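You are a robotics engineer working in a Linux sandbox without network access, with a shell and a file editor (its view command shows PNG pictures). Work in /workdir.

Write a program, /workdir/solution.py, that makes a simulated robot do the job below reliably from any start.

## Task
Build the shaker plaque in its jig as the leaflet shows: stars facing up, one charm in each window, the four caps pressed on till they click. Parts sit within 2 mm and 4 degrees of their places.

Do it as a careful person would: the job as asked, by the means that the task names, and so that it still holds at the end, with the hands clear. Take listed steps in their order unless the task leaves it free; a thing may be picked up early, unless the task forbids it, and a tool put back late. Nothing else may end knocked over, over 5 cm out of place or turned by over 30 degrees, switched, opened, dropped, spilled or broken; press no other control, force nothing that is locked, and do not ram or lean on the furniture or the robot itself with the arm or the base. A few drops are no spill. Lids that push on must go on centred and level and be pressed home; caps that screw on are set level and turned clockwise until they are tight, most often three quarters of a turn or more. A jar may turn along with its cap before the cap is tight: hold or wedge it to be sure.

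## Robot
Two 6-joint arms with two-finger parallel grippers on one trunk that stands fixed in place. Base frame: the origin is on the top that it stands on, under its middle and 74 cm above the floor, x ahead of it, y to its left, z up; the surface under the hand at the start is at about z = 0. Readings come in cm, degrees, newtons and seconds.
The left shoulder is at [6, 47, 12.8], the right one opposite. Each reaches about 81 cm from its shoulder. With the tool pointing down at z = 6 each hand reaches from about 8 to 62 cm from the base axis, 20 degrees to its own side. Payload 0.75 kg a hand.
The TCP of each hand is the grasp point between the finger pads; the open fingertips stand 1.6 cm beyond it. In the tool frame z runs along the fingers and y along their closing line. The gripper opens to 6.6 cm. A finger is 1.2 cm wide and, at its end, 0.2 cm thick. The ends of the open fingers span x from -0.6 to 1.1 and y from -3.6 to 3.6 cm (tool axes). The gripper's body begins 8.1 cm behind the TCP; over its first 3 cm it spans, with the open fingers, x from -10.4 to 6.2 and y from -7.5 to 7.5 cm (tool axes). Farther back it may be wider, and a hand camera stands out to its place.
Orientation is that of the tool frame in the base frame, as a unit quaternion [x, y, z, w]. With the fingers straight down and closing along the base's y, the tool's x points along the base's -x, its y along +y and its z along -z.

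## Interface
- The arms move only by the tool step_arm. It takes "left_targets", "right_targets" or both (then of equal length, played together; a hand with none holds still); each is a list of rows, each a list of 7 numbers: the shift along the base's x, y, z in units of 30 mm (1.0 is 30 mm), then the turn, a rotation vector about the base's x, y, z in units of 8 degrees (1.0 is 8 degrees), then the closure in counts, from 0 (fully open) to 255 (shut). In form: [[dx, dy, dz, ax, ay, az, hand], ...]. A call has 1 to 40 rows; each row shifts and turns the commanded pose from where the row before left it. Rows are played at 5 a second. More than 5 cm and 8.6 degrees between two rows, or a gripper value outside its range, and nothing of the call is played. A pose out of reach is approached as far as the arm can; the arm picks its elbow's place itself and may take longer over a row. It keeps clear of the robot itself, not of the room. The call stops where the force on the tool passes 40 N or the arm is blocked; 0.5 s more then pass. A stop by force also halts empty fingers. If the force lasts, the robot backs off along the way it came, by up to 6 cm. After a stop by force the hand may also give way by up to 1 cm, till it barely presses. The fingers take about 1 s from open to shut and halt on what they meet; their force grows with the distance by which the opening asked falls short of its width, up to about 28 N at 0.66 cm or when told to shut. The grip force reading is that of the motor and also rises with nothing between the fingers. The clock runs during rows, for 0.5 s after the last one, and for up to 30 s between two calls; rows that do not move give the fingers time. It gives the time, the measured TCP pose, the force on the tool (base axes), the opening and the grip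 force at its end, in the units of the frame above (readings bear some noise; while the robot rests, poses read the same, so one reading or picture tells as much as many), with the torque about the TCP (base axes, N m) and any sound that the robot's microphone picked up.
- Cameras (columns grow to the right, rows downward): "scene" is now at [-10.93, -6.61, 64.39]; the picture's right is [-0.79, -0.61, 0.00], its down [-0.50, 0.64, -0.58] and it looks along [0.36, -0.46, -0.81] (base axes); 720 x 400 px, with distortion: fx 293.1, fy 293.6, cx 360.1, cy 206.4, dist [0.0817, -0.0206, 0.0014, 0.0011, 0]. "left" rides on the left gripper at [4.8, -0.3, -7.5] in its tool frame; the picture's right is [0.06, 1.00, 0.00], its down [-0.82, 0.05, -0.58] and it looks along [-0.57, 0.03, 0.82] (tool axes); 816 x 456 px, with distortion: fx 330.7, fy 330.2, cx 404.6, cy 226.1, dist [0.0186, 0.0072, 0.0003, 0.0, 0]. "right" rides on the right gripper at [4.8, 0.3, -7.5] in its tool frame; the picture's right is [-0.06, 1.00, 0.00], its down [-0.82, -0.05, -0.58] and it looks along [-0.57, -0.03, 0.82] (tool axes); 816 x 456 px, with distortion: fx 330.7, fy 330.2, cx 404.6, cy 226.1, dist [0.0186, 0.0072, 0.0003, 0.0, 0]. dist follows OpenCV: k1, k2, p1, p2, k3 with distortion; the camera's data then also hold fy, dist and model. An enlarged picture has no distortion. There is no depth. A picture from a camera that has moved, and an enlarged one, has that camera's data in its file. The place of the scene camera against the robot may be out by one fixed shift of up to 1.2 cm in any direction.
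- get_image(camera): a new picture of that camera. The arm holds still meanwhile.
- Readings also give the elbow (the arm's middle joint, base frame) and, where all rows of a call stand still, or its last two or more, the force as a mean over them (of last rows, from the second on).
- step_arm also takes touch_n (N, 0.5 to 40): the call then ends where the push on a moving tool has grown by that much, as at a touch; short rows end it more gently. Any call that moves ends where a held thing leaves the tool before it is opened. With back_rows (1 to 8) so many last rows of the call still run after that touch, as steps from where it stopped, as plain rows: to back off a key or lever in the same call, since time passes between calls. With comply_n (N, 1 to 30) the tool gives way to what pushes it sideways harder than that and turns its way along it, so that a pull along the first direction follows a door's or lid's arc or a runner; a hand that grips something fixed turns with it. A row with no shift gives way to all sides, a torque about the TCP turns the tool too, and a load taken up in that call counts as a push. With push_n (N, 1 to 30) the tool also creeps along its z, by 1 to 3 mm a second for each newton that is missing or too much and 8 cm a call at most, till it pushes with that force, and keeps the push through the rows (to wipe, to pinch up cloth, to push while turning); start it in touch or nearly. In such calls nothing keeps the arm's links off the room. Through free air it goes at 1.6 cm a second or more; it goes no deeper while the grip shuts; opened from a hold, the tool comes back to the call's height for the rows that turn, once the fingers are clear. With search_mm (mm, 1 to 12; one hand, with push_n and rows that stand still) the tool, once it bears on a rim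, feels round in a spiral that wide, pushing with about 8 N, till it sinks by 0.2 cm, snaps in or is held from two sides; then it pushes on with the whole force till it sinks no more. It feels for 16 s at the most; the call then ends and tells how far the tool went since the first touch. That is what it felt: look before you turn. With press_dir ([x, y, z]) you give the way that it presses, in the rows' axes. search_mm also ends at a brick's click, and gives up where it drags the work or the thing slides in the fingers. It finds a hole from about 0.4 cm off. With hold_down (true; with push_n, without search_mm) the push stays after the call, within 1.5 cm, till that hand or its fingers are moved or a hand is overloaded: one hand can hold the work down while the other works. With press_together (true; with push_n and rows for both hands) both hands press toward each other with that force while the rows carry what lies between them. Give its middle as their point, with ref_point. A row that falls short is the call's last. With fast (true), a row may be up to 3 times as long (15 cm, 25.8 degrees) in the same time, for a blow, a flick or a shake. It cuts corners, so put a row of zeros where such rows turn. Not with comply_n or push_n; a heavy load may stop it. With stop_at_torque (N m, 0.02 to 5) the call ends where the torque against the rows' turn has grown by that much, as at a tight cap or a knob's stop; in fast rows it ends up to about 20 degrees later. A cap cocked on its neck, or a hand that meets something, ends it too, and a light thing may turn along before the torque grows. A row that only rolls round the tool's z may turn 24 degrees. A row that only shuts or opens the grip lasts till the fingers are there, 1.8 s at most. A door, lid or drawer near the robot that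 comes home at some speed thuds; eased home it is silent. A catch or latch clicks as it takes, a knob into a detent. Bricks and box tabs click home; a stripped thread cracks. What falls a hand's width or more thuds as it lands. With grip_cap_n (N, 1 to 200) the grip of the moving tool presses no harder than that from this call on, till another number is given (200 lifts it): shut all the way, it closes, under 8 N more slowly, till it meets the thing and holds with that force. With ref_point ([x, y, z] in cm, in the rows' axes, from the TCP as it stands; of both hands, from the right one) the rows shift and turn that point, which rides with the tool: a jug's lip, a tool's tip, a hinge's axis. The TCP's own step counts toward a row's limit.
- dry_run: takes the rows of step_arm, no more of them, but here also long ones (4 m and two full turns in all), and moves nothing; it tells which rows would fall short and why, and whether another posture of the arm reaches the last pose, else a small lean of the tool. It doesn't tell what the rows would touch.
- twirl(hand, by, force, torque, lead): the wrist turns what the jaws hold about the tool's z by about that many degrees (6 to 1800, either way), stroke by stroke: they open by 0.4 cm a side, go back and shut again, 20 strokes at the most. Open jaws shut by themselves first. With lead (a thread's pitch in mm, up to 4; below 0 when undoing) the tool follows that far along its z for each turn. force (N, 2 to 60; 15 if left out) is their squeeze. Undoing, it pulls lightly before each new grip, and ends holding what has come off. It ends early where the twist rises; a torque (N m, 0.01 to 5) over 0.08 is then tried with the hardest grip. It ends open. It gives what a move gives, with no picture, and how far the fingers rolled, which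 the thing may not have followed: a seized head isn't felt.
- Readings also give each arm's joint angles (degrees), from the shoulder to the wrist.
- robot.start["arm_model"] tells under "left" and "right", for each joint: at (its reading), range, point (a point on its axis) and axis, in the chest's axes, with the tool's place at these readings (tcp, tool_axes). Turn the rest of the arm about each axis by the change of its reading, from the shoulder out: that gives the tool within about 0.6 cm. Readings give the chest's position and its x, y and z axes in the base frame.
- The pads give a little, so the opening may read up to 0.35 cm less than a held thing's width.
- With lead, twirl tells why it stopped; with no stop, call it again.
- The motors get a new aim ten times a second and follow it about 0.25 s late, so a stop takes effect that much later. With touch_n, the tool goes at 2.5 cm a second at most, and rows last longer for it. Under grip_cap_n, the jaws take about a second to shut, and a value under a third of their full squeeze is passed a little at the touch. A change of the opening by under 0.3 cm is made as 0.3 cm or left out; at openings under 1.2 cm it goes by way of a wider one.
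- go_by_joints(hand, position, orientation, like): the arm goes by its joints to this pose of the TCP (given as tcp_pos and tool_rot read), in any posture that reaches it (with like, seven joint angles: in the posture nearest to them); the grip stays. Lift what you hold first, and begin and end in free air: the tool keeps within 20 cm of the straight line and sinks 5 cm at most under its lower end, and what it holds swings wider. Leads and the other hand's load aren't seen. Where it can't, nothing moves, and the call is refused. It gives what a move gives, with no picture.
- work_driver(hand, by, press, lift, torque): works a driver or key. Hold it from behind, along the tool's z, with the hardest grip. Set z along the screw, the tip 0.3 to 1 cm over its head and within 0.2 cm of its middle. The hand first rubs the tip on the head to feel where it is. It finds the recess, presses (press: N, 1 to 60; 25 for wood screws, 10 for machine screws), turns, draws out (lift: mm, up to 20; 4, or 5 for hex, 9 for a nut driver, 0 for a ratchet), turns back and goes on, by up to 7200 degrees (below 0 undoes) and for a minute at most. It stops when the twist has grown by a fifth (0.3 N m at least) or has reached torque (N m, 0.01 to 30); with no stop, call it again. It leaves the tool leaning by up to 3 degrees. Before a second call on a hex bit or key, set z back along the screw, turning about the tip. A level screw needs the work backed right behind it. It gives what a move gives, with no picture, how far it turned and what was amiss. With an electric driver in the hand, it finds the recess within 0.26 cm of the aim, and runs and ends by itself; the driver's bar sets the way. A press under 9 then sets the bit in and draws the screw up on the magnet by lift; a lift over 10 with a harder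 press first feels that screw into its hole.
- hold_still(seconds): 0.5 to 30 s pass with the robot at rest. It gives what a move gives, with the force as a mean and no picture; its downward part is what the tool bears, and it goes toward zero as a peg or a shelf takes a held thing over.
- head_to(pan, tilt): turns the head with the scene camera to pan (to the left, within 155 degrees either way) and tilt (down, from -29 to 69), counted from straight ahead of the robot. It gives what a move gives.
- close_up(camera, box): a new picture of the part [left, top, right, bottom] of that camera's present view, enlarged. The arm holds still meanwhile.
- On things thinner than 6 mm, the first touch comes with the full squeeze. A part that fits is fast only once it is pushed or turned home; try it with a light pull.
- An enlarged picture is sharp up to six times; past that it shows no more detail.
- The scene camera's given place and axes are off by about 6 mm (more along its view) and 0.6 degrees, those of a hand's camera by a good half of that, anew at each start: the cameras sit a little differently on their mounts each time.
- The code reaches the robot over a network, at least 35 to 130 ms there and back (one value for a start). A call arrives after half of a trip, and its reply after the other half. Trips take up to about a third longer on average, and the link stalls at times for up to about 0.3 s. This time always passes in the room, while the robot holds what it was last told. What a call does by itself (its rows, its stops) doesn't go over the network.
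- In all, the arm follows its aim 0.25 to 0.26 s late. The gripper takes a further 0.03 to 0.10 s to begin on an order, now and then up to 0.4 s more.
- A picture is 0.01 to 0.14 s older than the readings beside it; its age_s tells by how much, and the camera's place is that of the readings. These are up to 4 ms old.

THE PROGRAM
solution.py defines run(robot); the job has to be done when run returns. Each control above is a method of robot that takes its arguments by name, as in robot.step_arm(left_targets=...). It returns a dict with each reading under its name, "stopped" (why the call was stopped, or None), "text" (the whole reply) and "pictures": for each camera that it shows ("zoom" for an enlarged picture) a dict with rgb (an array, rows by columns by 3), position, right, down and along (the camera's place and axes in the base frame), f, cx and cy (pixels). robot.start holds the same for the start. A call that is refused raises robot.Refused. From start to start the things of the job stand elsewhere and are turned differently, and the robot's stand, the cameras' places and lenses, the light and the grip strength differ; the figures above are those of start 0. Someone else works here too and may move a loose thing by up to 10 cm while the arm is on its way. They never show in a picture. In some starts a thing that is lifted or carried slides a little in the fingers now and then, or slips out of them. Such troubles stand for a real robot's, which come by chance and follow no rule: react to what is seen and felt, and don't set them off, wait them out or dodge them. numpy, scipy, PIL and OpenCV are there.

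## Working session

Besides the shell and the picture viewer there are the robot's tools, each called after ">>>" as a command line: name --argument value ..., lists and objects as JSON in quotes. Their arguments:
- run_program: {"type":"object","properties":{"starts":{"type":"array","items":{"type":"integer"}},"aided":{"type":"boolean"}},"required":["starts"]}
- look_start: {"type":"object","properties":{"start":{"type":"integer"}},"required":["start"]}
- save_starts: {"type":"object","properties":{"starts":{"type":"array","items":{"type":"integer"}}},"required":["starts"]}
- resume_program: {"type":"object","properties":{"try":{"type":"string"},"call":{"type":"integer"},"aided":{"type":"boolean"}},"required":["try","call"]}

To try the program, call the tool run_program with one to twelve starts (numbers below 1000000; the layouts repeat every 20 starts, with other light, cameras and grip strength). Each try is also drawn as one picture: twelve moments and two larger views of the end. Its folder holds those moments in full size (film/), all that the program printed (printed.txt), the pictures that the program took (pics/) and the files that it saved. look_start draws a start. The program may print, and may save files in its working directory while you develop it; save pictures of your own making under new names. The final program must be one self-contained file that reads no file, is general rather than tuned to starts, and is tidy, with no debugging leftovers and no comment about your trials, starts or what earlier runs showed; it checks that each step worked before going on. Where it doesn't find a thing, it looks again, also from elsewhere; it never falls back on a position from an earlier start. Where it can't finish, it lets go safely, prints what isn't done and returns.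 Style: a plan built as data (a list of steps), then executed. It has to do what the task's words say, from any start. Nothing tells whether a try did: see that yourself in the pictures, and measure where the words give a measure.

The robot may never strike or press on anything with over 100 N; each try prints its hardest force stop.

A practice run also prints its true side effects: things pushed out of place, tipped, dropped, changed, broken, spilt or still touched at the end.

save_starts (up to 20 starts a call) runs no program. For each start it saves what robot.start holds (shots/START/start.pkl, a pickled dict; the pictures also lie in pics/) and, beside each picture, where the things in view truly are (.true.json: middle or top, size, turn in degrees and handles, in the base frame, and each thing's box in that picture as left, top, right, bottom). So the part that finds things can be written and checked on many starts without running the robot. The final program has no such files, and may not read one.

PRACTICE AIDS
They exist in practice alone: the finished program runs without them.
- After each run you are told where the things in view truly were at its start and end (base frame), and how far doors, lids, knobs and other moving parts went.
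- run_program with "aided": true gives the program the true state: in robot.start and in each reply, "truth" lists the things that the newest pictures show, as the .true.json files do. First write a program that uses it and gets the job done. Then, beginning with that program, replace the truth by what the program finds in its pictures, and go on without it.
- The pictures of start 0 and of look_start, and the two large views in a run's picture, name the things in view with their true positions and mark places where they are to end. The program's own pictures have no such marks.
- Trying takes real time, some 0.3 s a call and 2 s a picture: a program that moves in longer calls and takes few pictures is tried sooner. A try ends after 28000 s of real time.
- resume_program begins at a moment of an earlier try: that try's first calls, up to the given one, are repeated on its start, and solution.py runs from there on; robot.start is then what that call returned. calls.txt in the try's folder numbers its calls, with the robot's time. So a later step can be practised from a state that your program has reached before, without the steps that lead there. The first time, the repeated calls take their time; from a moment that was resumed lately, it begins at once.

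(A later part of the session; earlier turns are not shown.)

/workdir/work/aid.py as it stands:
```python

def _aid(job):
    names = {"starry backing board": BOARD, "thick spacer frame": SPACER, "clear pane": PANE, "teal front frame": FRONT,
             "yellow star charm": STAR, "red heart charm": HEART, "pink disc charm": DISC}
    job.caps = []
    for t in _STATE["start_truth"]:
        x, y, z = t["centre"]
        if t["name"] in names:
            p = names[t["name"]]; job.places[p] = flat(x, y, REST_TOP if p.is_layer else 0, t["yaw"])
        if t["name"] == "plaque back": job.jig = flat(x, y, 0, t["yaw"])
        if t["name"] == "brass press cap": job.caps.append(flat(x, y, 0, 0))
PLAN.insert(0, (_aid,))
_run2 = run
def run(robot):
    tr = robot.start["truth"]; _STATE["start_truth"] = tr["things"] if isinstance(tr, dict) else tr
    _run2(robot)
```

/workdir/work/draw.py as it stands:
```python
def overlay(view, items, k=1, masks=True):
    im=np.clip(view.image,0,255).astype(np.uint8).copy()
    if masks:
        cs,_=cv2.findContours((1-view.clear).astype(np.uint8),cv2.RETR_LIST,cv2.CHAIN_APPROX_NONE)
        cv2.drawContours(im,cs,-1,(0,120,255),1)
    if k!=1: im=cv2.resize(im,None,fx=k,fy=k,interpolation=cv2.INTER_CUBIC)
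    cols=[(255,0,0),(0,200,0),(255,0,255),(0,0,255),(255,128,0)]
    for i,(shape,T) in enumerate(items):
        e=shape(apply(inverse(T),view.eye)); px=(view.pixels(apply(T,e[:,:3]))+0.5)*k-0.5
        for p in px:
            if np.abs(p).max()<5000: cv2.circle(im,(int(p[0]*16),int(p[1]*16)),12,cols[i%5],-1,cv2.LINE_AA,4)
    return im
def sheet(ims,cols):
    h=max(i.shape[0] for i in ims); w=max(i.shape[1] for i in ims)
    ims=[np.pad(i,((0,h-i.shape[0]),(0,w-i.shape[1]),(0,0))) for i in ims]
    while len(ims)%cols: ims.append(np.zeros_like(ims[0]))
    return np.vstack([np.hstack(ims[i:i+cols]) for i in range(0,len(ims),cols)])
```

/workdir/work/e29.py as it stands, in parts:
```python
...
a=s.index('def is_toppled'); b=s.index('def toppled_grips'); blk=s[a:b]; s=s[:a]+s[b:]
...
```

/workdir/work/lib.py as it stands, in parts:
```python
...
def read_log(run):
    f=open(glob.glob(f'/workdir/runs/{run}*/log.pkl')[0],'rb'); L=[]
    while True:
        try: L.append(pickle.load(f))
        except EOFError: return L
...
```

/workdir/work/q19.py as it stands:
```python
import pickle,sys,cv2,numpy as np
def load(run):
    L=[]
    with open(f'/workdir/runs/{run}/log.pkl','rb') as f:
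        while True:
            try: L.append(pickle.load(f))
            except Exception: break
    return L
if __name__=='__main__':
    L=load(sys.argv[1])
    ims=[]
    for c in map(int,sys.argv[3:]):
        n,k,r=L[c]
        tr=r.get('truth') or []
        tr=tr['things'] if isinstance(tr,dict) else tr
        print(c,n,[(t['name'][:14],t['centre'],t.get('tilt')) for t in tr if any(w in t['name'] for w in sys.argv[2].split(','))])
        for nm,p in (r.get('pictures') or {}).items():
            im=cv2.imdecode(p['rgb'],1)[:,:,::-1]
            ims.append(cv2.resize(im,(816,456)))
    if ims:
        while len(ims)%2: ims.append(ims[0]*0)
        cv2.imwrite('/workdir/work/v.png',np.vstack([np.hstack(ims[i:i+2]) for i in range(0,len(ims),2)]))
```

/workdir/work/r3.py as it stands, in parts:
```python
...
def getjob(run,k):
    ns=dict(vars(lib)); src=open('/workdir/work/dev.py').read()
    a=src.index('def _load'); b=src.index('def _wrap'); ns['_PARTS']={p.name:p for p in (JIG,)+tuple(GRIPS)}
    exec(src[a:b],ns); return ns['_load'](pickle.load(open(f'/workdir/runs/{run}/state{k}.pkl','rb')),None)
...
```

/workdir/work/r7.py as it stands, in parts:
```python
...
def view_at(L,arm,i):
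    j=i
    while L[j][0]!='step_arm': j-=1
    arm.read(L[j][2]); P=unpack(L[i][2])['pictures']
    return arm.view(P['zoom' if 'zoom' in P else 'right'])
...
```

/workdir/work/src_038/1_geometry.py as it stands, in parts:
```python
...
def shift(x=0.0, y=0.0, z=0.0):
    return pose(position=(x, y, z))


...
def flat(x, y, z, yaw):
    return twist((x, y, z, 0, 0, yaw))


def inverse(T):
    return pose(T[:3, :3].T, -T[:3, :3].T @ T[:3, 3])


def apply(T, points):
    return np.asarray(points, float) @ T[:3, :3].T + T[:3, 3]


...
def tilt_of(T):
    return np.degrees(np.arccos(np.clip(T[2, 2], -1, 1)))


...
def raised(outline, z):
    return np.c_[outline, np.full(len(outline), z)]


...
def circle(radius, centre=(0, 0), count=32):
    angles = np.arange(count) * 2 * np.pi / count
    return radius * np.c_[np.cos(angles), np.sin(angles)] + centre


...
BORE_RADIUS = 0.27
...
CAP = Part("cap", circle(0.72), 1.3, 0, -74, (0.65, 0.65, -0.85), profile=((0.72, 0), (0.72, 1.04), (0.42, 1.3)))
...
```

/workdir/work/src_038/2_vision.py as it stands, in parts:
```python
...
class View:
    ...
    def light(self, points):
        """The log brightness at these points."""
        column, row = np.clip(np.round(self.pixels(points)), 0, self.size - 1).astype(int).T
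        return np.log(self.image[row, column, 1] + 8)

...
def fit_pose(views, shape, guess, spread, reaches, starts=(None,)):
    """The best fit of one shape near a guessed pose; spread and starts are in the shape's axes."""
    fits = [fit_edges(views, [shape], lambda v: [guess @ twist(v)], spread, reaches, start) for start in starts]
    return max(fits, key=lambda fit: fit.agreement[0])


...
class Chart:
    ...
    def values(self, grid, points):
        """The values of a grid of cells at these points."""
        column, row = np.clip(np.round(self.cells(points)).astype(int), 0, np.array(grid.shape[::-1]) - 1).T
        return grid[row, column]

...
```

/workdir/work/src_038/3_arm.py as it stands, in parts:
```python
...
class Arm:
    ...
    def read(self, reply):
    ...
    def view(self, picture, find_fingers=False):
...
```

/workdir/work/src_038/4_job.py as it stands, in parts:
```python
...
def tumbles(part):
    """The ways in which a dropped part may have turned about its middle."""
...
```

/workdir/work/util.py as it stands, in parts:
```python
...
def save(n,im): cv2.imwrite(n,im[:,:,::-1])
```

View /workdir/runs/039_start216/film.png

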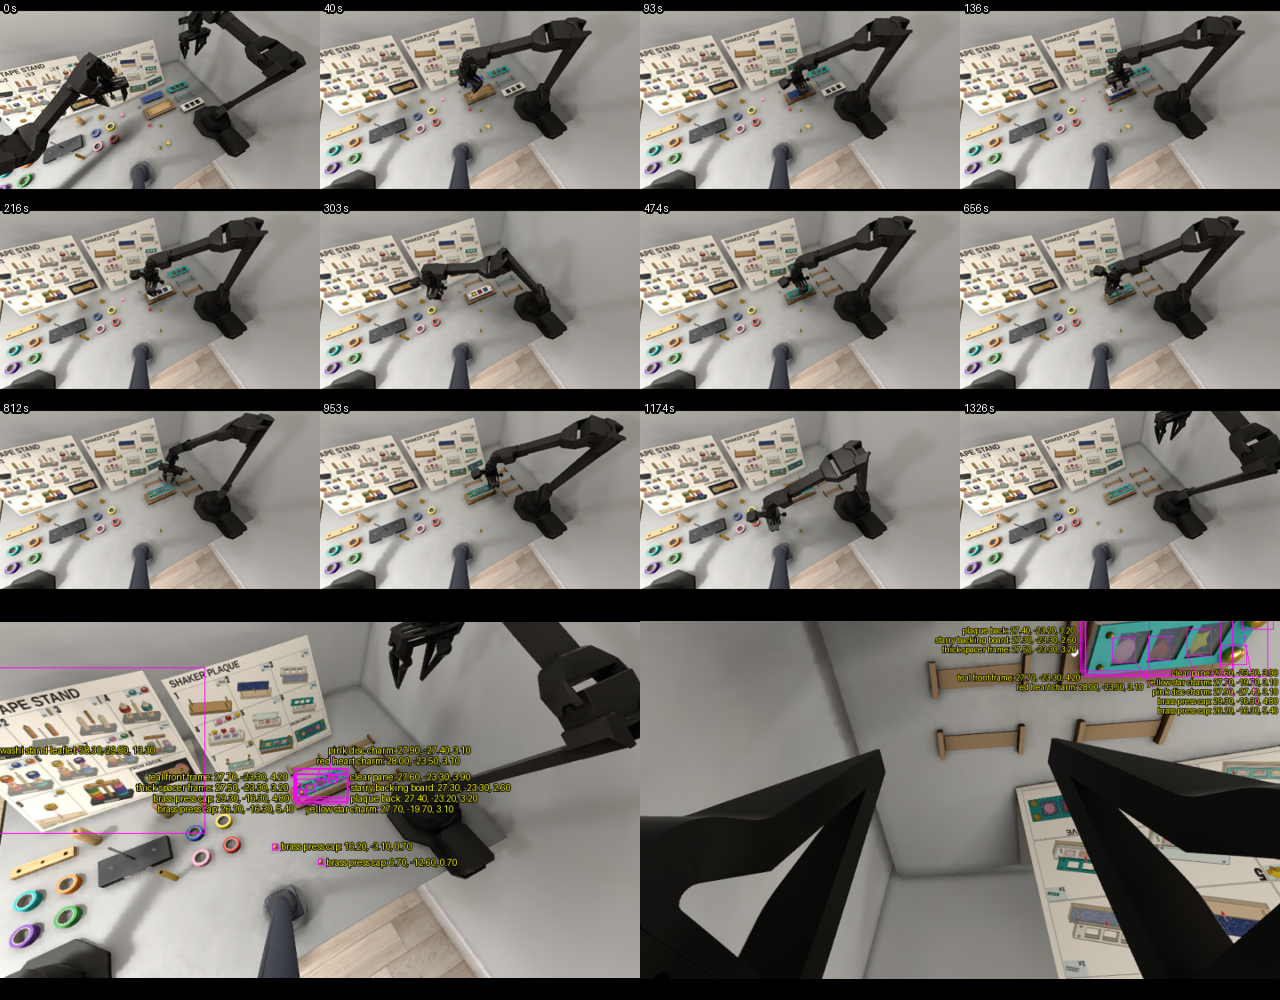

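```bash
cd /workdir/work && cat > q22.py <<'E'
import sys
from q19 import load
L=load(sys.argv[1]); last=None
for i,(n,k,r) in enumerate(L):
    if not(int(sys.argv[2])<=i<=int(sys.argv[3])): continue
    tr=r.get('truth') or []
    tr=tr['things'] if isinstance(tr,dict) else tr
    c=[(t['name'][:10],t['centre'],t.get('tilt')) for t in tr if any(w in t['name'] for w in sys.argv[4].split(','))]
    if c!=last or n=='step_arm': print(i,n,r.get('right_tcp_pos'),r.get('right_ft_force'),r.get('right_gripper_width'),c if c!=last else '')
    last=c
E
python q22.py 039_start216 470 531 "plaque back" | cut -c1-170; cat r7.py | head -60; cat lib.py | head -60
```

```text
470 close_up None None None [('plaque bac', [28.2, -23.3, 3.1], 9)]
471 step_arm [33.48, -30.95, 5.04] [0.5, 2.5, 7.0] 3.01 [('plaque bac', [28.6, -23.3, 3.6], 24)]
472 step_arm [33.59, -31.61, 3.99] [-1.0, 0.2, 1.3] 2.99 [('plaque bac', [27.9, -23.3, 3.2], 10)]
473 step_arm [33.47, -31.81, 3.17] [-0.2, -1.1, 4.9] 2.99 
474 step_arm [33.47, -31.84, 3.16] [-1.2, -1.6, 9.0] 2.99 
475 step_arm [33.58, -31.73, 3.11] [-1.3, -1.0, 12.9] 2.99 
476 step_arm [33.58, -31.73, 3.1] [-4.3, -3.5, 21.3] 2.99 
477 step_arm [33.59, -31.73, 3.1] [-3.2, -3.9, 21.4] 3.0 
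478 step_arm [33.16, -32.01, 8.38] [0.3, 0.4, -2.1] 2.99 
479 step_arm [33.18, -31.97, 8.49] [-0.1, -0.6, -2.4] 6.59 
481 step_arm [32.92, -31.69, 8.8] [2.2, 2.4, 0.1] 6.59 
485 step_arm [33.64, -33.01, 4.79] [0.9, 0.3, 1.9] 6.59 
488 step_arm [33.63, -33.05, 4.65] [-0.1, -0.1, 0.9] 2.99 
489 step_arm [33.48, -32.59, 3.7] [0.6, -0.2, 0.9] 2.99 
490 step_arm [33.41, -32.64, 3.07] [-2.0, -1.6, 7.3] 3.02 
491 step_arm [33.42, -32.65, 3.06] [-1.7, -3.4, 24.6] 3.05 
492 step_arm [33.42, -32.64, 3.06] [-2.4, -4.1, 25.0] 3.05 
493 step_arm [32.75, -32.75, 8.45] [0.2, -0.3, -2.8] 2.99 
494 step_arm [32.78, -32.75, 8.5] [0.1, -0.7, -2.5] 6.59 
496 step_arm [33.01, -31.68, 9.07] [0.5, 0.8, 0.1] 6.59 
500 step_arm [32.95, -33.06, 4.72] [0.2, -0.4, 1.7] 6.59 
503 step_arm [32.99, -33.12, 4.72] [-0.5, 0.0, 0.9] 3.01 
504 step_arm [32.83, -32.44, 3.81] [-0.6, -0.8, 0.3] 3.01 
505 step_arm [32.85, -32.46, 3.33] [-4.0, -2.1, 11.3] 3.04 
506 step_arm [32.85, -32.46, 3.33] [-3.6, -3.4, 10.9] 3.04 
507 step_arm [32.67, -32.37, 8.68] [-0.3, -0.5, -2.6] 3.01 
508 step_arm [32.63, -32.39, 8.81] [-1.0, 0.1, -2.3] 6.6 
510 step_arm [32.94, -32.11, 9.14] [-1.1, -0.1, 1.1] 6.6 
514 step_arm [33.81, -32.23, 4.31] [0.4, 0.2, 1.1] 6.6 
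517 step_arm [33.74, -32.18, 4.22] [-0.2, 0.2, 0.6] 3.0 
518 step_arm [33.62, -32.05, 3.21] [-0.5, 0.1, 0.6] 3.0 
519 step_arm [33.61, -32.27, 2.26] [-1.0, 0.2, 1.0] 3.0 
520 step_arm [33.49, -32.32, 1.96] [0.2, 0.6, 1.7] 3.0 
521 step_arm [33.43, -32.37, 1.77] [0.3, -0.5, 1.0] 3.0 
522 step_arm [33.31, -32.38, 1.68] [-1.2, 0.4, 5.3] 1.33 
523 step_arm [33.14, -32.47, 6.99] [-0.6, 0.7, -3.0] 1.33 
525 step_arm [27.1, -30.53, 9.14] [2.8, 0.8, 0.0] 1.33 
530 step_arm [26.85, -30.54, 7.47] [-0.8, -0.2, 0.7] 1.33 
531 step_arm [27.0, -30.52, 6.99] [1.3, -0.2, 6.6] 1.33 
from r3 import *
def view_at(L,arm,i):
    j=i
    while L[j][0]!='step_arm': j-=1
    arm.read(L[j][2]); P=unpack(L[i][2])['pictures']
    return arm.view(P['zoom' if 'zoom' in P else 'right'])
if __name__=='__main__':
    ims=[]
    for run,calls in (('016_start104',(227,)),('016_start108',(194,201)),('016_start101',())):
        L=read_log(run); job=getjob(run,7); arm=job.arm
        for i in calls:
            ims.append(overlay(view_at(L,arm,i),[]))
    L=read_log('016_start104'); job=getjob('016_start104',7); ims.append(overlay(view_at(L,job.arm,221),[]))
    save('a.png',sheet(ims,2))
"""Loads the src files into one namespace, with overlay helpers."""
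import sys, glob, json, pickle, os
sys.path.insert(0,'/workdir/work')
_src=''.join(open(f).read()+'\n' for f in sorted(glob.glob('/workdir/src/[0-9]_*.py')))
exec(compile(_src,'sol','exec'))
exec(open('/workdir/work/draw.py').read())
from util import load, save
class FakeRobot:
    def __init__(s,start): s.start=start
def start_of(n): return pickle.load(open(f'/workdir/shots/{n%20}/start.pkl','rb'))
np.set_printoptions(precision=2,suppress=True,linewidth=200)
def note(*a):
    if VERBOSE[0]: print(CUR[0],*[f"{x:.2f}" if isinstance(x,float) else x for x in a])
def truth_near(*a): return None
VERBOSE=[True]; CUR=[0]
def unpack(r):
    r=dict(r)
    if r.get('pictures'): r['pictures']={k:dict(p,rgb=cv2.imdecode(p['rgb'],1)) for k,p in r['pictures'].items()}
    return r
def read_log(run):
    f=open(glob.glob(f'/workdir/runs/{run}*/log.pkl')[0],'rb'); L=[]
    while True:
        try: L.append(pickle.load(f))
        except EOFError: return L
class End(BaseException): pass
class Replay:
    """Gives back the recorded replies; skips or repeats moves so as to stay in step with the pictures."""
    class Refused(Exception): pass
    def __init__(s,run,stop=10**9): s.L=read_log(run); s.start=unpack(s.L[0][2]); s.i=0; s.stop=stop; s.last=s.start
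    def __getattr__(s,name):
        def call(**k):
            pic=name in('get_image','close_up')
            j=s.i+1
            if pic:
                while j<len(s.L) and s.L[j][0]!=name: j+=1
            elif j<len(s.L) and s.L[j][0] in('get_image','close_up'): return s.last
            if j>=len(s.L) or j>s.stop: raise End
            s.i=CUR[0]=j; r=unpack(s.L[j][2])
            if not pic: s.last=r
            return r
        return call
FITS=[]
_fe=fit_edges
def fit_edges(views,shapes,place,spread,reaches,start=None):
    f=_fe(views,shapes,place,spread,reaches,start)
    if KEEP[0](CUR[0]):
        frozen=[[ (lambda e,E=sh(apply(inverse(T),v.eye)):E) for sh,T in zip(shapes,f.poses)] for v in views]
        FITS.append((CUR[0],views,frozen,f))
    return f
KEEP=[lambda i:False]
def show(name='a.png',cols=2,last=True,k=1):
    F=FITS
    if last: F=list({(f[0],len(f[2][0]),len(f[2][0][0](0))//60):f for f in FITS}.values())
    ims=[]
    for i,views,fr,f in F:
        for v,sh in zip(views,fr):
            im=overlay(v,list(zip(sh,f.poses)),k); cv2.putText(im,f'{i} {f.agreement}',(5,20),0,0.7,(255,255,0),2); ims.append(im)
    save('/workdir/work/'+name,sheet(ims,cols)); print(len(ims),'views')
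def replay(run_,stop=10**9,keep=None,aid=False):
    if keep: KEEP[0]=lambda i:i in keep
```

```bash
cd /workdir/work && ls ../shots | tr '\n' ' '; ls ../shots/16/pics ../shots/16; python - <<'E'
import json,glob
d=json.load(open(glob.glob('/workdir/shots/16/pics/*scene*.true.json')[0]))
d=d['things'] if isinstance(d,dict) else d
for t in d: print({k:v for k,v in t.items() if k!='box'})
E
cat r3.py | head -40; cat dev.py
```

```text
0 1 10 11 12 13 14 15 16 17 18 19 2 3 4 5 6 7 8 9 ../shots/16:
pics
start.pkl

../shots/16/pics:
000_left.json
000_left.png
000_left.true.json
000_right.json
000_right.png
000_right.true.json
000_scene.json
000_scene.png
000_scene.true.json
{'name': 'starry backing board', 'centre': [38.9, -23.2, 1.6], 'size': [16.0, 5.0, 0.3], 'yaw': -90.0, 'tilt': 0, 'foot_top_z': [1.4, 1.7]}
{'name': 'thick spacer frame', 'centre': [20.9, -43.7, 1.9], 'size': [16.0, 5.0, 1.0], 'yaw': -90.0, 'tilt': 0, 'foot_top_z': [1.4, 2.4]}
{'name': 'clear pane', 'centre': [29.6, -44.1, 1.6], 'size': [16.0, 5.0, 0.3], 'yaw': -93.0, 'tilt': 0, 'foot_top_z': [1.4, 1.7]}
{'name': 'teal front frame', 'centre': [38.9, -43.7, 1.6], 'size': [16.0, 5.0, 0.4], 'yaw': -90.0, 'tilt': 0, 'foot_top_z': [1.4, 1.8]}
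{'name': 'yellow star charm', 'centre': [6.6, -17.7, 0.5], 'size': [2.4, 2.3, 0.9], 'yaw': 141.0, 'tilt': 0, 'foot_top_z': [0.0, 0.9]}
{'name': 'red heart charm', 'centre': [20.5, -13.1, 0.5], 'size': [2.3, 2.1, 0.9], 'yaw': -84.0, 'tilt': 0, 'foot_top_z': [0.0, 0.9]}
{'name': 'pink disc charm', 'centre': [34.8, -0.6, 0.5], 'size': [2.3, 2.3, 0.9], 'yaw': -67.0, 'tilt': 0, 'foot_top_z': [0.0, 0.9]}
{'name': 'brass press cap', 'centre': [35.6, -12.0, 0.7], 'size': [1.4, 1.4, 1.3], 'yaw': -136.0, 'tilt': 0, 'foot_top_z': [0.0, 1.3]}
{'name': 'brass press cap', 'centre': [32.8, -32.1, 0.7], 'size': [1.4, 1.4, 1.3], 'yaw': 71.0, 'tilt': 0, 'foot_top_z': [0.0, 1.3]}
{'name': 'brass press cap', 'centre': [6.7, -12.6, 0.7], 'size': [1.4, 1.4, 1.3], 'yaw': 145.0, 'tilt': 0, 'foot_top_z': [0.0, 1.3]}
{'name': 'brass press cap', 'centre': [17.4, -18.4, 0.7], 'size': [1.4, 1.4, 1.3], 'yaw': 66.0, 'tilt': 0, 'foot_top_z': [0.0, 1.3]}
{'name': 'keeper bar', 'centre': [38.9, 49.8, 0.5], 'size': [13.0, 2.8, 1.0], 'yaw': -90.0, 'tilt': 0, 'foot_top_z': [0.0, 1.0]}
{'name': 'orange dotty washi roll', 'centre': [29.9, 44.3, 0.8], 'size': [4.4, 4.3, 1.5], 'yaw': 127.0, 'tilt': 0, 'foot_top_z': [0.0, 1.5]}
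{'name': 'teal dotty washi roll', 'centre': [29.9, 52.3, 0.8], 'size': [4.4, 4.3, 1.5], 'yaw': -122.0, 'tilt': 0, 'foot_top_z': [0.0, 1.5]}
{'name': 'plaque back', 'centre': [27.9, -23.2, 2.8], 'size': [16.0, 5.0, 3.9], 'yaw': -90.0, 'tilt': 0, 'foot_top_z': [0.8, 4.7]}
{'name': 'washi stand leaflet', 'centre': [58.3, 29.8, 13.3], 'size': [42.0, 19.3, 26.5], 'yaw': -90.0, 'tilt': 0, 'foot_top_z': [0.0, 26.5]}
from lib import *
import lib
VERBOSE[0]=False
def getjob(run,k):
    ns=dict(vars(lib)); src=open('/workdir/work/dev.py').read()
    a=src.index('def _load'); b=src.index('def _wrap'); ns['_PARTS']={p.name:p for p in (JIG,)+tuple(GRIPS)}
    exec(src[a:b],ns); return ns['_load'](pickle.load(open(f'/workdir/runs/{run}/state{k}.pkl','rb')),None)
if __name__=='__main__':
  for run in ('015_start101','015_start102','015_start117'):
    L=read_log(run); job=getjob(run,10); arm=job.arm
    N=[l.split() for l in open(f'/workdir/runs/{run}/notes.txt')]
    idx=None
    for l in N:
        if len(l)>4 and l[2]=='=====': idx=int(l[5]) if l[4]=='fit_cap' else None; seen=[]
        if idx is None or len(l)<4: continue
        if l[2]=='refine' or (l[2:4]==['in','hand'] and len(seen)==1):
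            i=int(l[0]); j=i
            while L[j][0]!='step_arm': j-=1
            arm.read(L[j][2])
            V=[arm.view(unpack(L[m][2])['pictures'][c]) for m,c in ((i-1,'right'),(i,'zoom'))]
            for v in V: v.cover(apply(v.hand@inverse(GRIPS[CAP][0].hand),CAP.corners()),0.15)
            G=job.back@shift(z=3.6)
            f=fit_pose(V,FRONT.edges,G,(0.2,0.2,0.1,0.2,0.2,0.4),(0.4,0.25,0.12,0.06))
            seen.append((apply(f.poses[0],(*POSTS[idx],1.1)),f.agreement[0]))
            if len(seen)==2: print(run[-3:],i,idx,round(arm.yaw_at(arm.hand)),seen[0][0],seen[1][0]-seen[0][0],round(seen[0][1],2),round(seen[1][1],2))


# ================================================================ development trailer
import pickle as _pickle, os as _os, time as _time, traceback as _tb
np.set_printoptions(precision=2, suppress=True, linewidth=200)
_LOG, _NOTES, _STATE = [], open("notes.txt", "w"), {"pic": 0, "t": 0}
def note(*a):
    print(len(_LOG), f"{_STATE['t']:.0f}s", *[f"{x:.2f}" if isinstance(x, float) else x for x in a], file=_NOTES, flush=True)
def truth_near(T, name="cap"):
    tr = _STATE.get("truth") or []
    tr = tr["things"] if isinstance(tr, dict) else tr
    c = [t for t in tr if name in t["name"]]
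    if not c: return None
    t = min(c, key=lambda t: np.hypot(*(np.array(t["centre"][:2]) - T[:2, 3])))
    return np.array(t["centre"]), {k: v for k, v in t.items() if "tilt" in k}
def _pack(r):
    r = dict(r)
    if r.get("pictures"):
        r["pictures"] = {k: dict(p, rgb=cv2.imencode(".png", np.asarray(p["rgb"]), [cv2.IMWRITE_PNG_COMPRESSION, 1])[1]) for k, p in r["pictures"].items()}
    return r
class _Spy:
    def __init__(s, robot):
        s._r, s.start, s.Refused = robot, robot.start, robot.Refused
        s._f = open("log.pkl", "wb"); _pickle.dump(("start", {}, _pack(robot.start)), s._f)
    def __getattr__(s, name):
        def call(**k):
            r = getattr(s._r, name)(**k)
            _LOG.append(name); _pickle.dump((name, k, _pack(r)), s._f); s._f.flush()
            _STATE["t"] = r.get("time_s", _STATE["t"])
            if r.get("truth"): _STATE["truth"] = r["truth"]
            if r.get("stopped"): note("STOPPED", r["stopped"])
            if r.get("heard"): note("SOUND", r["heard"])
            if name == "step_arm" and ("reach" in r["text"][:400] or "short" in r["text"][:400]): note("TEXT", r["text"][:200])
            return r
        return call
_PARTS = {p.name: p for p in (JIG, BOARD, SPACER, PANE, FRONT, STAR, HEART, DISC, CAP)}
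class _P(_pickle.Pickler):
    def persistent_id(s, o):
        if isinstance(o, Part): return "part:" + o.name
        if isinstance(o, _Spy): return "robot"
        if isinstance(o, type) and o.__module__ == Job.__module__: return "class:" + o.__name__
def _dump(o):
    if isinstance(o, Part): return ("part", o.name)
    if isinstance(o, _Spy): return ("robot",)
    if type(o).__module__ == Job.__module__: return ("obj", type(o).__name__, _dump(vars(o)))
    if isinstance(o, dict): return ("dict", [(_dump(k), _dump(v)) for k, v in o.items() if not (isinstance(k, str) and k == "pictures")])
    if isinstance(o, (list, tuple, set)): return ("seq", type(o), [_dump(v) for v in o])
    return ("raw", o)
def _load(d, robot):
    if d[0] == "part": return _PARTS[d[1]]
    if d[0] == "robot": return robot
    if d[0] == "obj":
        o = object.__new__(globals()[d[1]]); vars(o).update(_load(d[2], robot)); return o
    if d[0] == "dict": return {_load(k, robot): _load(v, robot) for k, v in d[1]}
    if d[0] == "seq": return d[1](_load(v, robot) for v in d[2])
    return d[1]
def _wrap(k, step):
    def wrapped(job, *a):
        if not _os.path.exists(f"state{k}.pkl"): _pickle.dump(_dump(job), open(f"state{k}.pkl", "wb"))
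        _pickle.dump(_dump(job), open(f"state{k}_{len(_LOG)}.pkl", "wb"))
        note("=====", k, step.__name__, *[getattr(x, "name", x) for x in a], "t", _STATE["t"])
        return step(job, *a)
    wrapped.__name__, wrapped.__doc__ = step.__name__, step.__doc__
    return wrapped
PLAN[:] = [(name, _wrap(k, step), *a) for k, (name, step, *a) in enumerate(PLAN)]
_run = run
def run(robot):
    try:
        _run(_Spy(robot))
    except Exception:
        note(_tb.format_exc()); raise
```

```bash
cd /workdir/work && cat > q23.py <<'E'
import json,glob,numpy as np
def box(p,c,hx,hy): 
    d=np.abs(np.array(p[:2])-c[:2])-(hx,hy); return np.linalg.norm(np.maximum(d,0))
for n in range(20):
    T={}
    for f in glob.glob(f'/workdir/shots/{n}/pics/*.true.json'):
        d=json.load(open(f)); d=d['things'] if isinstance(d,dict) else d
        for t in d: T[(t['name'],tuple(t['centre']))]=t
    sp=[t for t in T.values() if 'spacer' in t['name']][0]['centre']
    jig=np.array([27.87 if sp[0]<23.5 else 32.87,-23.25])
    small=[t for t in T.values() if 'charm' in t['name'] or 'press cap' in t['name']]
    out=[]
    for t in small:
        r=0.72 if 'cap' in t['name'] else 1.2
        dj=box(t['centre'],jig,4,10)-r
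        do=min(np.hypot(*(np.array(t['centre'][:2])-o['centre'][:2]))-r-(0.72 if 'cap' in o['name'] else 1.2) for o in small if o is not t)
        dl=min(box(t['centre'],np.array(o['centre']),2.5,8)-r for o in T.values() if o['size'][0]==16.0 and 'back' not in o['name'][-5:])
        if min(dj,do,dl)<2.5: out.append(f"{t['name'].split()[-2]}:jig{dj:.1f},part{do:.1f},layer{dl:.1f}")
    print(n,len(small),out)
E
python q23.py; ls ../runs/*/log.pkl | wc -l; du -sh ../runs; df -h /workdir | tail -1; nproc
```

```text
0 7 []
1 7 ['press:jig6.9,part4.5,layer1.7']
2 7 []
3 7 []
4 7 ['press:jig2.2,part4.0,layer14.8']
5 7 ['press:jig2.1,part3.2,layer4.5']
6 7 []
7 7 []
8 7 []
9 7 []
10 7 []
11 7 ['heart:jig8.2,part2.4,layer19.3', 'press:jig12.5,part2.4,layer24.1']
12 7 ['disc:jig2.4,part16.3,layer8.7']
13 7 ['press:jig4.5,part17.5,layer1.9']
14 7 ['star:jig2.4,part9.1,layer4.3']
15 7 ['press:jig11.4,part17.2,layer1.9']
16 7 ['heart:jig2.2,part4.2,layer14.8', 'press:jig0.2,part18.9,layer3.0']
17 7 ['press:jig0.5,part14.8,layer2.6']
18 7 []
19 7 []
98
18G	../runs
/dev/vda        252G   20G   62G  24% /
2
```

```bash
cd /workdir/work && cat > q24.py <<'E'
from r7 import *
import lib
run='039_start216'; L=read_log(run); job=getjob(run,'13_440'); arm=job.arm; plaque=job.plaque
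ims=[]
for i in (448,455,459,516):
    wide=view_at(L,arm,i-1); z=view_at(L,arm,i)
    up=flat(34.16,-31.77,0.07,0)
    f=fit_pose([z],CAP.edges,up,(0.3,0.3,0.165,0.3,0.3,4),(0.5,0.3,0.15,0.08,0.04))
    g=fit_pose([z],CAP.edges,up@tumbles(CAP)[1],(0.4,0.4,0.5,9,9,6),(0.5,0.3,0.15,0.08,0.04))
    def bore(view,face):
        def step(centre):
            inner, outer = (apply(face, raised(circle(BORE_RADIUS + d, centre), 0)) for d in (-0.025, 0.025))
            return np.median(view.light(outer) - view.light(inner))
        return max(map(step, [(0, 0), *circle(0.03, count=8)]))
    print(i,f.agreement,f.poses[0][:3,3],g.agreement,g.poses[0][:3,3],tilt_of(g.poses[0]),bore(z,f.poses[0]@shift(z=1.04)),bore(z,g.poses[0]))
    ims+=[overlay(z,[(CAP.edges,f.poses[0])]),overlay(z,[(CAP.edges,g.poses[0])])]
save('/workdir/work/a.png',sheet(ims,2))
E
python q24.py; grep -h "measure cap" ../runs/*/notes.txt | awk '$NF>50' | wc -l; grep "measure cap" ../runs/*/notes.txt | awk '$NF>50' | cut -c9-140 | head -70
```

```text
448 [0.85] [ 34.17 -31.71   0.06] [0.91] [ 34.17 -31.71   1.1 ] 179.59416242841306 0.028820992 0.033023834
455 [0.94] [ 34.13 -31.8    0.06] [0.98] [ 34.13 -31.8    1.1 ] 179.73604002286444 -0.031042576 -0.023676157
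459 [0.99] [ 34.21 -31.74   0.09] [0.98] [ 34.2  -31.74   1.04] 174.17410853116922 -0.075439215 -0.0739696
516 [0.93] [ 34.16 -31.73   0.07] [0.96] [ 34.16 -31.72   1.11] 179.55917679455828 0.0466702 0.049489975
204
018_start1005/notes.txt:429 714s measure cap 0.08 [0.42] 4 [ 31.06 -20.43   2.03] -0.53 90.80
018_start1005/notes.txt:435 725s measure cap 0.74 [0.92] 3 [ 38.42 -19.58   0.93] -55.11 91.79
018_start1005/notes.txt:439 729s measure cap 0.71 [0.95] 1 [ 38.38 -19.55   0.96] -52.00 91.79
018_start1005/notes.txt:452 753s measure cap 0.80 [0.99] 18 [ 37.69 -19.01   0.93] -46.37 88.93
018_start1005/notes.txt:456 757s measure cap 0.83 [1.] 1 [ 37.63 -19.06   1.1 ] -48.27 88.91
018_start1020/notes.txt:341 577s measure cap 0.73 [0.88] 7 [ 27.72 -16.76   4.65] 67.80 88.40
018_start1020/notes.txt:345 585s measure cap 0.62 [0.96] 2 [ 27.65 -16.74   4.7 ] 70.64 88.44
018_start1020/notes.txt:444 760s measure cap 0.05 [0.26] 31 [ 31.87 -20.29   2.1 ] -0.57 91.60
018_start1020/notes.txt:450 770s measure cap 0.79 [0.95] 8 [ 34.1  -25.92   0.7 ] 59.23 92.32
018_start1020/notes.txt:454 778s measure cap 0.70 [0.87] 2 [ 34.13 -25.9    0.57] 55.50 92.34
018_start1020/notes.txt:465 799s measure cap 0.68 [0.95] 11 [ 34.09 -25.95   0.79] 58.84 91.82
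018_start1020/notes.txt:469 807s measure cap 0.69 [0.83] 2 [ 34.08 -25.89   0.76] 55.60 91.79
018_start1020/notes.txt:482 833s measure cap 0.70 [0.97] 11 [ 34.08 -25.96   0.83] 59.82 92.16
018_start1020/notes.txt:486 840s measure cap 0.70 [0.85] 2 [ 34.11 -25.89   0.72] 55.72 92.18
018_start1020/notes.txt:504 881s measure cap 0.67 [0.93] 9 [ 34.07 -25.96   0.78] 59.04 91.93
018_start1020/notes.txt:508 888s measure cap 0.71 [0.84] 2 [ 34.11 -25.84   0.71] 55.62 91.97
018_start1020/notes.txt:521 914s measure cap 0.71 [0.98] 10 [ 34.09 -25.92   0.68] 59.55 92.54
018_start1020/notes.txt:525 921s measure cap 0.71 [0.84] 2 [ 34.11 -25.89   0.63] 55.67 92.57
019_start1001/notes.txt:298 483s measure cap 0.66 [0.98] 31 [ 30.66 -20.04   4.42] 26.34 90.49
019_start1001/notes.txt:302 489s measure cap 0.73 [0.98] 2 [ 30.72 -20.02   4.33] 26.09 90.56
019_start1001/notes.txt:396 642s measure cap 0.09 [0.33] 2 [ 33.95 -19.39   0.58] -178.30 96.30
019_start1001/notes.txt:406 656s measure cap 0.76 [0.99] 1 [ 38.44 -27.08   1.38] -0.03 179.82
019_start1001/notes.txt:421 682s measure cap 0.73 [1.] 1 [ 38.48 -27.04   1.39] -0.05 179.80
019_start1001/notes.txt:442 729s measure cap 0.84 [1.] 10 [ 16.1  -11.77   0.75] -44.67 90.97
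019_start1001/notes.txt:446 734s measure cap 0.84 [1.] 1 [ 16.08 -11.77   0.86] -44.20 90.97
019_start1001/notes.txt:633 1050s measure cap 0.07 [0.42] 18 [ 31.07 -31.44   2.96] 0.06 93.16
019_start1001/notes.txt:639 1056s measure cap 0.88 [1.] 6 [ 32.23 -35.51   0.79] 40.16 91.31
019_start1001/notes.txt:643 1063s measure cap 0.75 [0.99] 1 [ 32.29 -35.49   0.73] 39.43 91.31
019_start1004/notes.txt:374 595s measure cap 0.68 [0.89] 7 [ 30.54 -20.39   5.07] -0.02 161.27
019_start1004/notes.txt:378 600s measure cap 0.38 [0.84] 3 [ 30.65 -19.7    3.85] 32.29 88.11
019_start1004/notes.txt:389 613s measure cap 0.76 [0.79] 7 [ 31.21 -20.01   3.74] -53.29 87.19
019_start1004/notes.txt:400 627s measure cap 0.77 [0.9] 19 [ 30.58 -20.38   4.98] -0.66 160.99
019_start1004/notes.txt:407 638s measure cap 0.70 [0.78] 32 [ 30.45 -20.55   5.35] 1.00 168.86
019_start1004/notes.txt:411 644s measure cap 0.20 [0.79] 13 [ 30.9  -19.72   3.82] 29.42 87.80
019_start1004/notes.txt:422 657s measure cap 0.76 [0.77] 3 [ 31.2  -20.04   3.74] -52.80 86.34
019_start1004/notes.txt:433 669s measure cap 0.74 [0.78] 3 [ 30.58 -20.43   4.88] 0.96 164.59
019_start1004/notes.txt:440 676s measure cap 0.71 [0.78] 30 [ 30.73 -20.24   4.06] -1.41 169.66
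019_start1004/notes.txt:444 681s measure cap 0.70 [0.85] 3 [ 30.89 -20.28   4.51] -46.51 81.42
019_start1004/notes.txt:451 690s measure cap 0.74 [0.78] 32 [ 30.79 -20.21   3.85] -0.15 167.87
019_start1007/notes.txt:287 439s measure cap 0.72 [0.94] 11 [ 28.37 -22.37   4.41] 13.75 95.20
019_start1007/notes.txt:291 445s measure cap 0.72 [0.87] 2 [ 28.41 -22.39   4.37] 13.77 95.20
019_start1007/notes.txt:381 576s measure cap 0.84 [0.98] 7 [ 34.66 -24.31   0.71] -52.16 90.97
019_start1007/notes.txt:388 584s measure cap 0.82 [0.99] 17 [ 34.7  -24.29   0.64] -53.05 91.45
019_start1007/notes.txt:392 587s measure cap 0.85 [0.99] 1 [ 34.63 -24.31   0.69] -50.47 91.39
019_start1007/notes.txt:487 746s measure cap 0.74 [0.97] 31 [ 31.78 -35.31   2.42] 42.19 88.70
019_start1007/notes.txt:491 753s measure cap 0.75 [0.92] 1 [ 31.9  -35.35   2.28] 43.05 88.71
019_start1007/notes.txt:590 925s measure cap 0.73 [1.] 39 [ 29.24 -34.25   2.91] -0.67 172.82
019_start1007/notes.txt:601 947s measure cap 0.77 [0.97] 11 [ 29.28 -34.19   2.69] 0.56 163.47
019_start1007/notes.txt:605 956s measure cap 0.20 [0.62] 14 [ 29.03 -33.41   1.43] 0.56 87.22
019_start1007/notes.txt:612 969s measure cap 0.83 [0.99] 8 [ 29.29 -34.21   2.7 ] 0.11 165.88
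019_start1007/notes.txt:616 978s measure cap 0.19 [0.57] 2 [ 29.15 -34.23   2.69] -95.25 165.87
019_start1007/notes.txt:623 991s measure cap 0.79 [1.] 7 [ 29.24 -34.21   2.74] -1.30 166.88
019_start1007/notes.txt:634 1012s measure cap 0.80 [0.99] 8 [ 29.31 -34.2    2.61] -3.10 164.50
019_start1007/notes.txt:638 1020s measure cap 0.28 [0.83] 7 [ 29.31 -34.09   4.13] -1.07 177.71
019_start1007/notes.txt:645 1034s measure cap 0.77 [0.93] 38 [ 29.2  -34.24   3.04] -1.45 179.63
019_start1007/notes.txt:649 1043s measure cap 0.16 [0.57] 3 [ 30.04 -34.59   3.87] 32.66 91.54
019_start1007/notes.txt:671 1085s measure cap 0.18 [0.56] 2 [ 29.22 -34.21   2.96] -91.14 179.80
019_start1012/notes.txt:296 467s measure cap 0.74 [0.99] 14 [ 33.29 -21.09   4.35] 42.78 90.94
019_start1012/notes.txt:300 474s measure cap 0.74 [0.99] 2 [ 33.27 -21.12   4.29] 42.31 91.00
019_start1012/notes.txt:469 748s measure cap 0.66 [0.73] 36 [ 31.47 -33.2    3.74] -2.04 166.07
019_start1012/notes.txt:473 754s measure cap 0.57 [0.76] 30 [ 31.44 -32.74   2.54] 31.61 92.28
019_start1012/notes.txt:480 765s measure cap 0.68 [0.59] 10 [ 32.18 -32.79   2.71] -78.95 99.22
019_start1012/notes.txt:486 772s measure cap 0.61 [0.61] 28 [ 31.67 -32.95   2.52] -0.66 173.10
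019_start1012/notes.txt:490 781s measure cap 0.73 [0.68] 10 [ 31.79 -32.18   3.91] 0.12 81.73
019_start1012/notes.txt:501 802s measure cap 0.75 [0.76] 30 [ 31.47 -32.74   2.55] 26.89 95.89
019_start1012/notes.txt:508 812s measure cap 0.70 [0.63] 7 [ 31.83 -32.89   2.  ] -1.60 173.31
019_start1012/notes.txt:512 821s measure cap 0.73 [0.64] 7 [ 31.82 -32.19   3.75] 0.11 80.82
019_start1012/notes.txt:523 842s measure cap 0.75 [0.71] 22 [ 31.49 -32.74   2.6 ] 27.63 95.10
019_start1012/notes.txt:530 853s measure cap 0.68 [0.59] 14 [ 31.65 -32.98   2.66] 0.64 170.75
019_start1012/notes.txt:536 860s measure cap 0.63 [0.61] 31 [ 31.68 -32.95   2.52] -0.43 173.42
```

View /workdir/work/a.png

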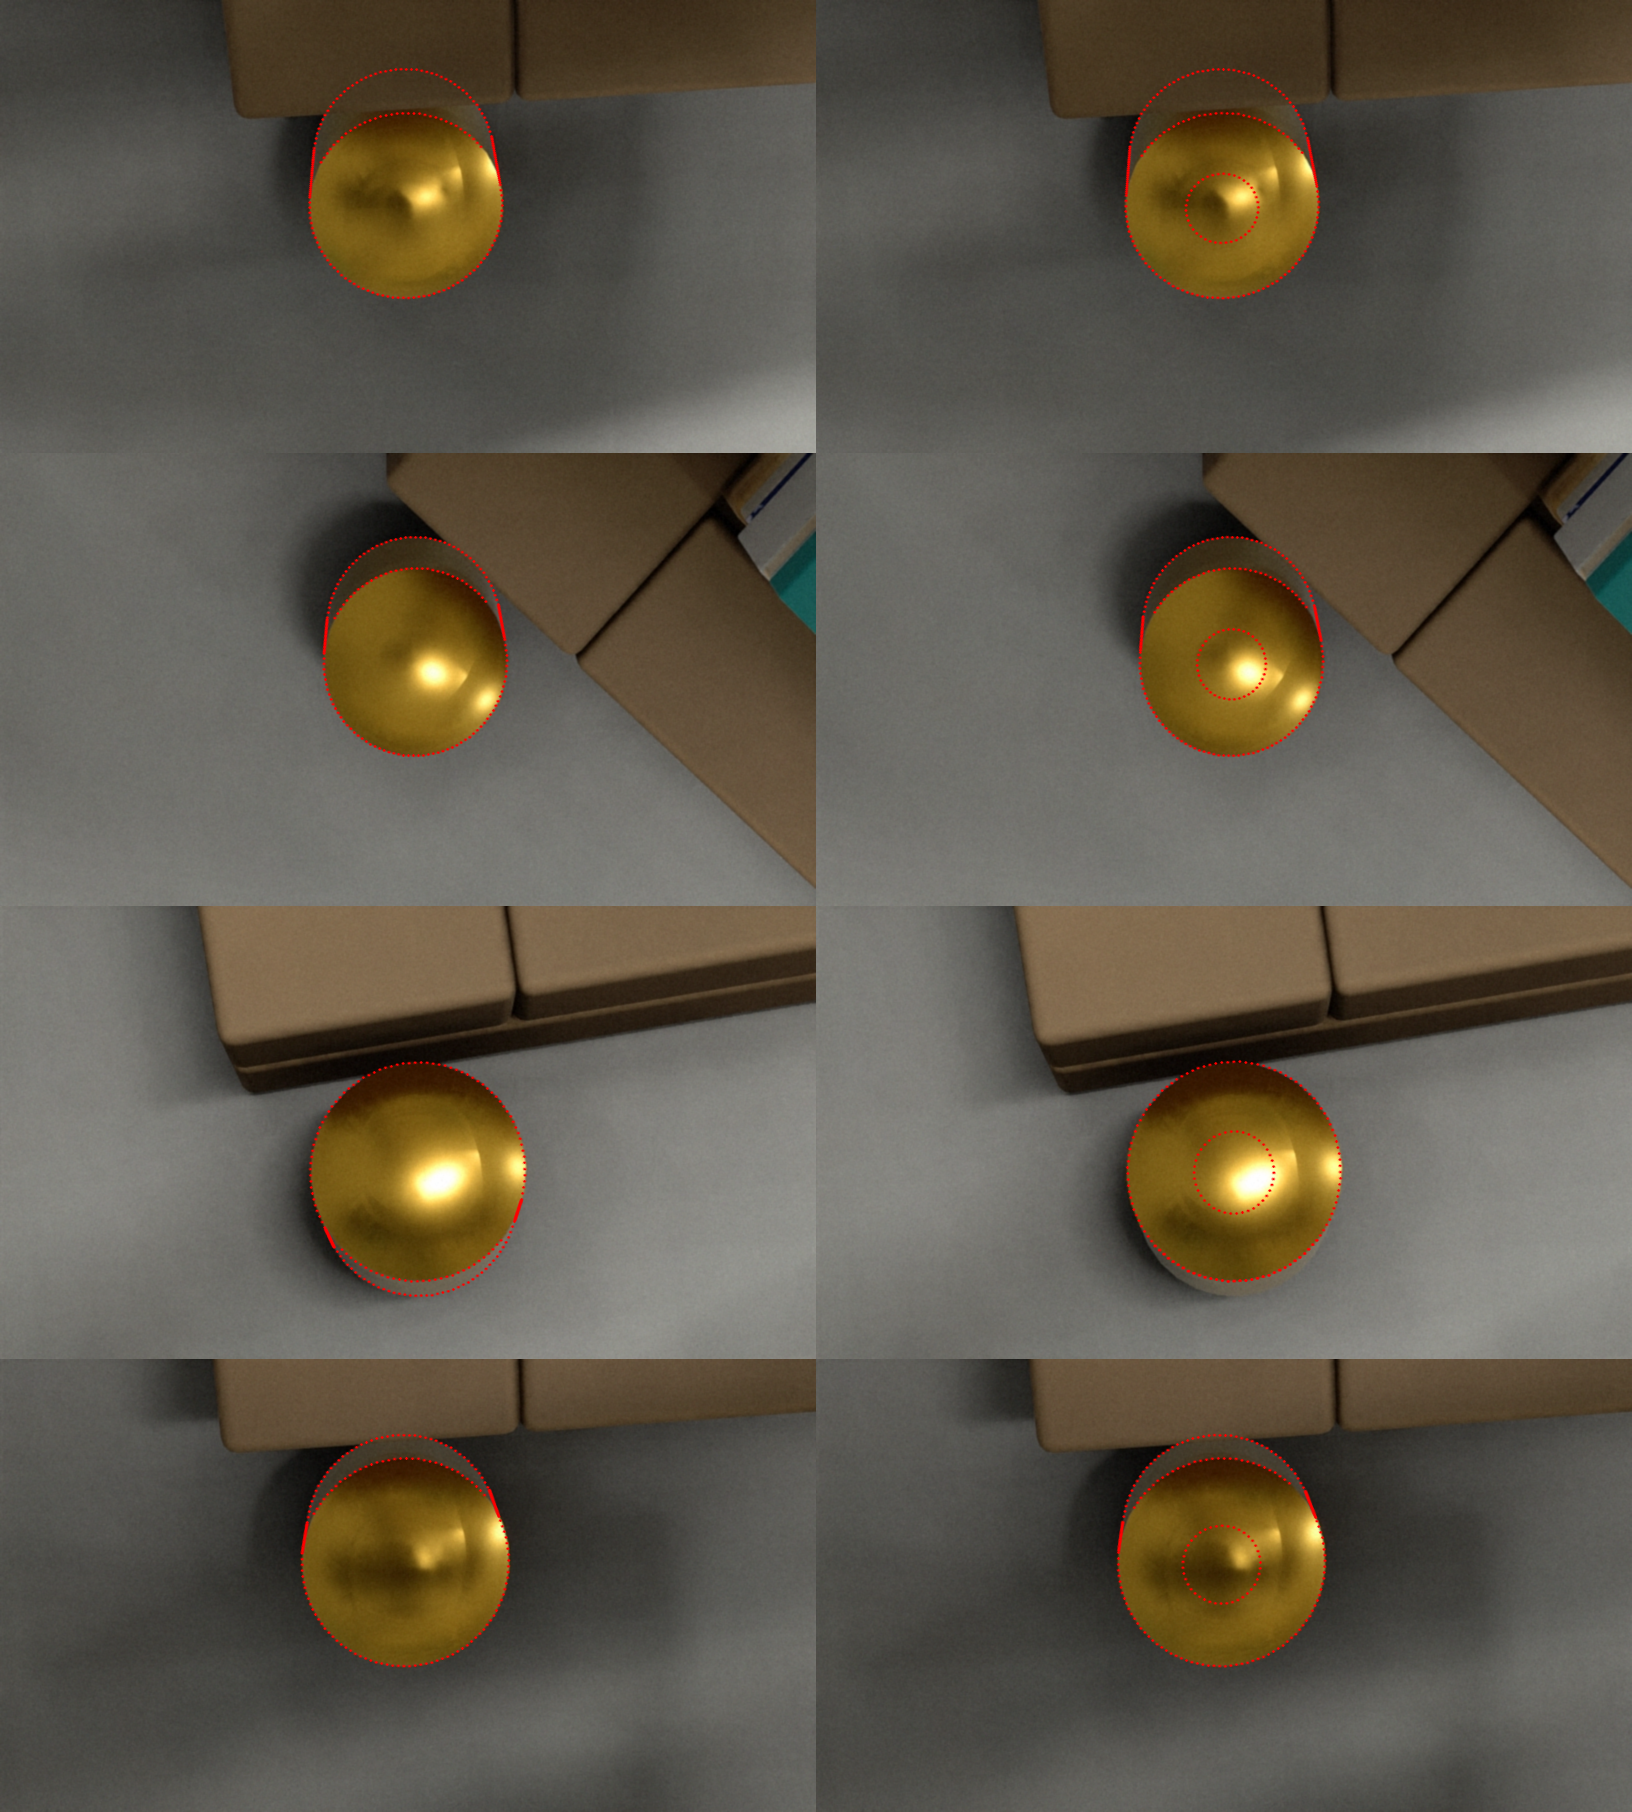

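```bash
cd /workdir/work && cat > q25.py <<'E'
# cache cap and charm measurements with truth
from r7 import *
import lib,random,os
random.seed(1)
out=[]
for f in sorted(glob.glob('/workdir/runs/0[123]*/log.pkl')):
    run=f.split('/')[-2]
    if int(run[:3])<18 or not os.path.exists(f'/workdir/runs/{run}/notes.txt'): continue
    N=open(f'/workdir/runs/{run}/notes.txt').read().splitlines(); L=None; st=None; cnt=0
    for l in N:
        w=l.split()
        if '=====' in l: st=f'{w[3]}_{w[0]}'
        m=re.match(r'(\d+) \d+s measure (cap|star charm|heart charm|disc charm) ([\d.-]+) \[([\d. ]+)\] \d+ \[(.*?)\] (\S+) (\S+)',l)
        if not m or st is None: continue
        p=np.array(m[5].split(),float); i=int(m[1]); tilt=float(m[7])
        try: job=getjob(run,st); plaque=job.plaque
        except Exception as e: continue
        loc=np.abs(apply(inverse(plaque.jig),p)[:2])-(10,4); dj=np.linalg.norm(np.maximum(loc,0))
        near=0<dj<3.5
        if not((m[2]=='cap' and tilt>30) or near or random.random()<0.02): continue
        if L is None: L=read_log(run)
        if i>=len(L) or L[i][0]!='close_up' or L[i-1][0]!='get_image': continue
        tr=L[i][2].get('truth')
        if not tr: continue
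        tr=tr['things'] if isinstance(tr,dict) else tr
        c=[t for t in tr if m[2] in t['name']]
        if not c: continue
        arm=job.arm; arm.slips=0
        try: wide=view_at(L,arm,i-1); z=view_at(L,arm,i)
        except Exception as e: continue
        off=plaque.jig[:2,3]-(27.87 if plaque.jig[0,3]<31 else 32.87,-23.25)
        t=min(c,key=lambda t:np.hypot(*(t['centre'][:2]+off-p[:2])))
        cnt+=1
        if cnt>14: continue
        j=i
        while L[j][0]!='step_arm': j-=1
        out.append(dict(run=run,st=st,i=i,part=m[2],p=p,yaw=float(m[6]),tilt=tilt,score=float(m[3]),agree=float(m[4]),truth=t,off=off,dj=dj,L={0:('step_arm',{},L[j][2]),1:L[i-1],2:L[i]}))
    print(run,len(out),end='; ',flush=True)
pickle.dump(out,open('/workdir/work/meas.pkl','wb'))
E
time python q25.py | tail -c 400; ls -la meas.pkl
```

```text
0; 027_start1039 184; 028_start1039 186; 029_start1042 186; 029_start1045 189; 029_start1048 190; 029_start1051 191; 029_start1054 205; 029_start1057 205; 030_start1057 207; 031_start1057 208; 032_start1057 208; 033_start1057 208; 034_start1057 208; 035_start1057 208; 036_start1062 208; 036_start1067 208; 036_start1073 208; 036_start1078 208; 037_start1073 208; 039_start215 209; 039_start216 221; -rw-r--r-- 1 agent agent 229539468 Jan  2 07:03 meas.pkl
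real	0m23.228s
user	0m11.159s
sys	0m2.290s
```

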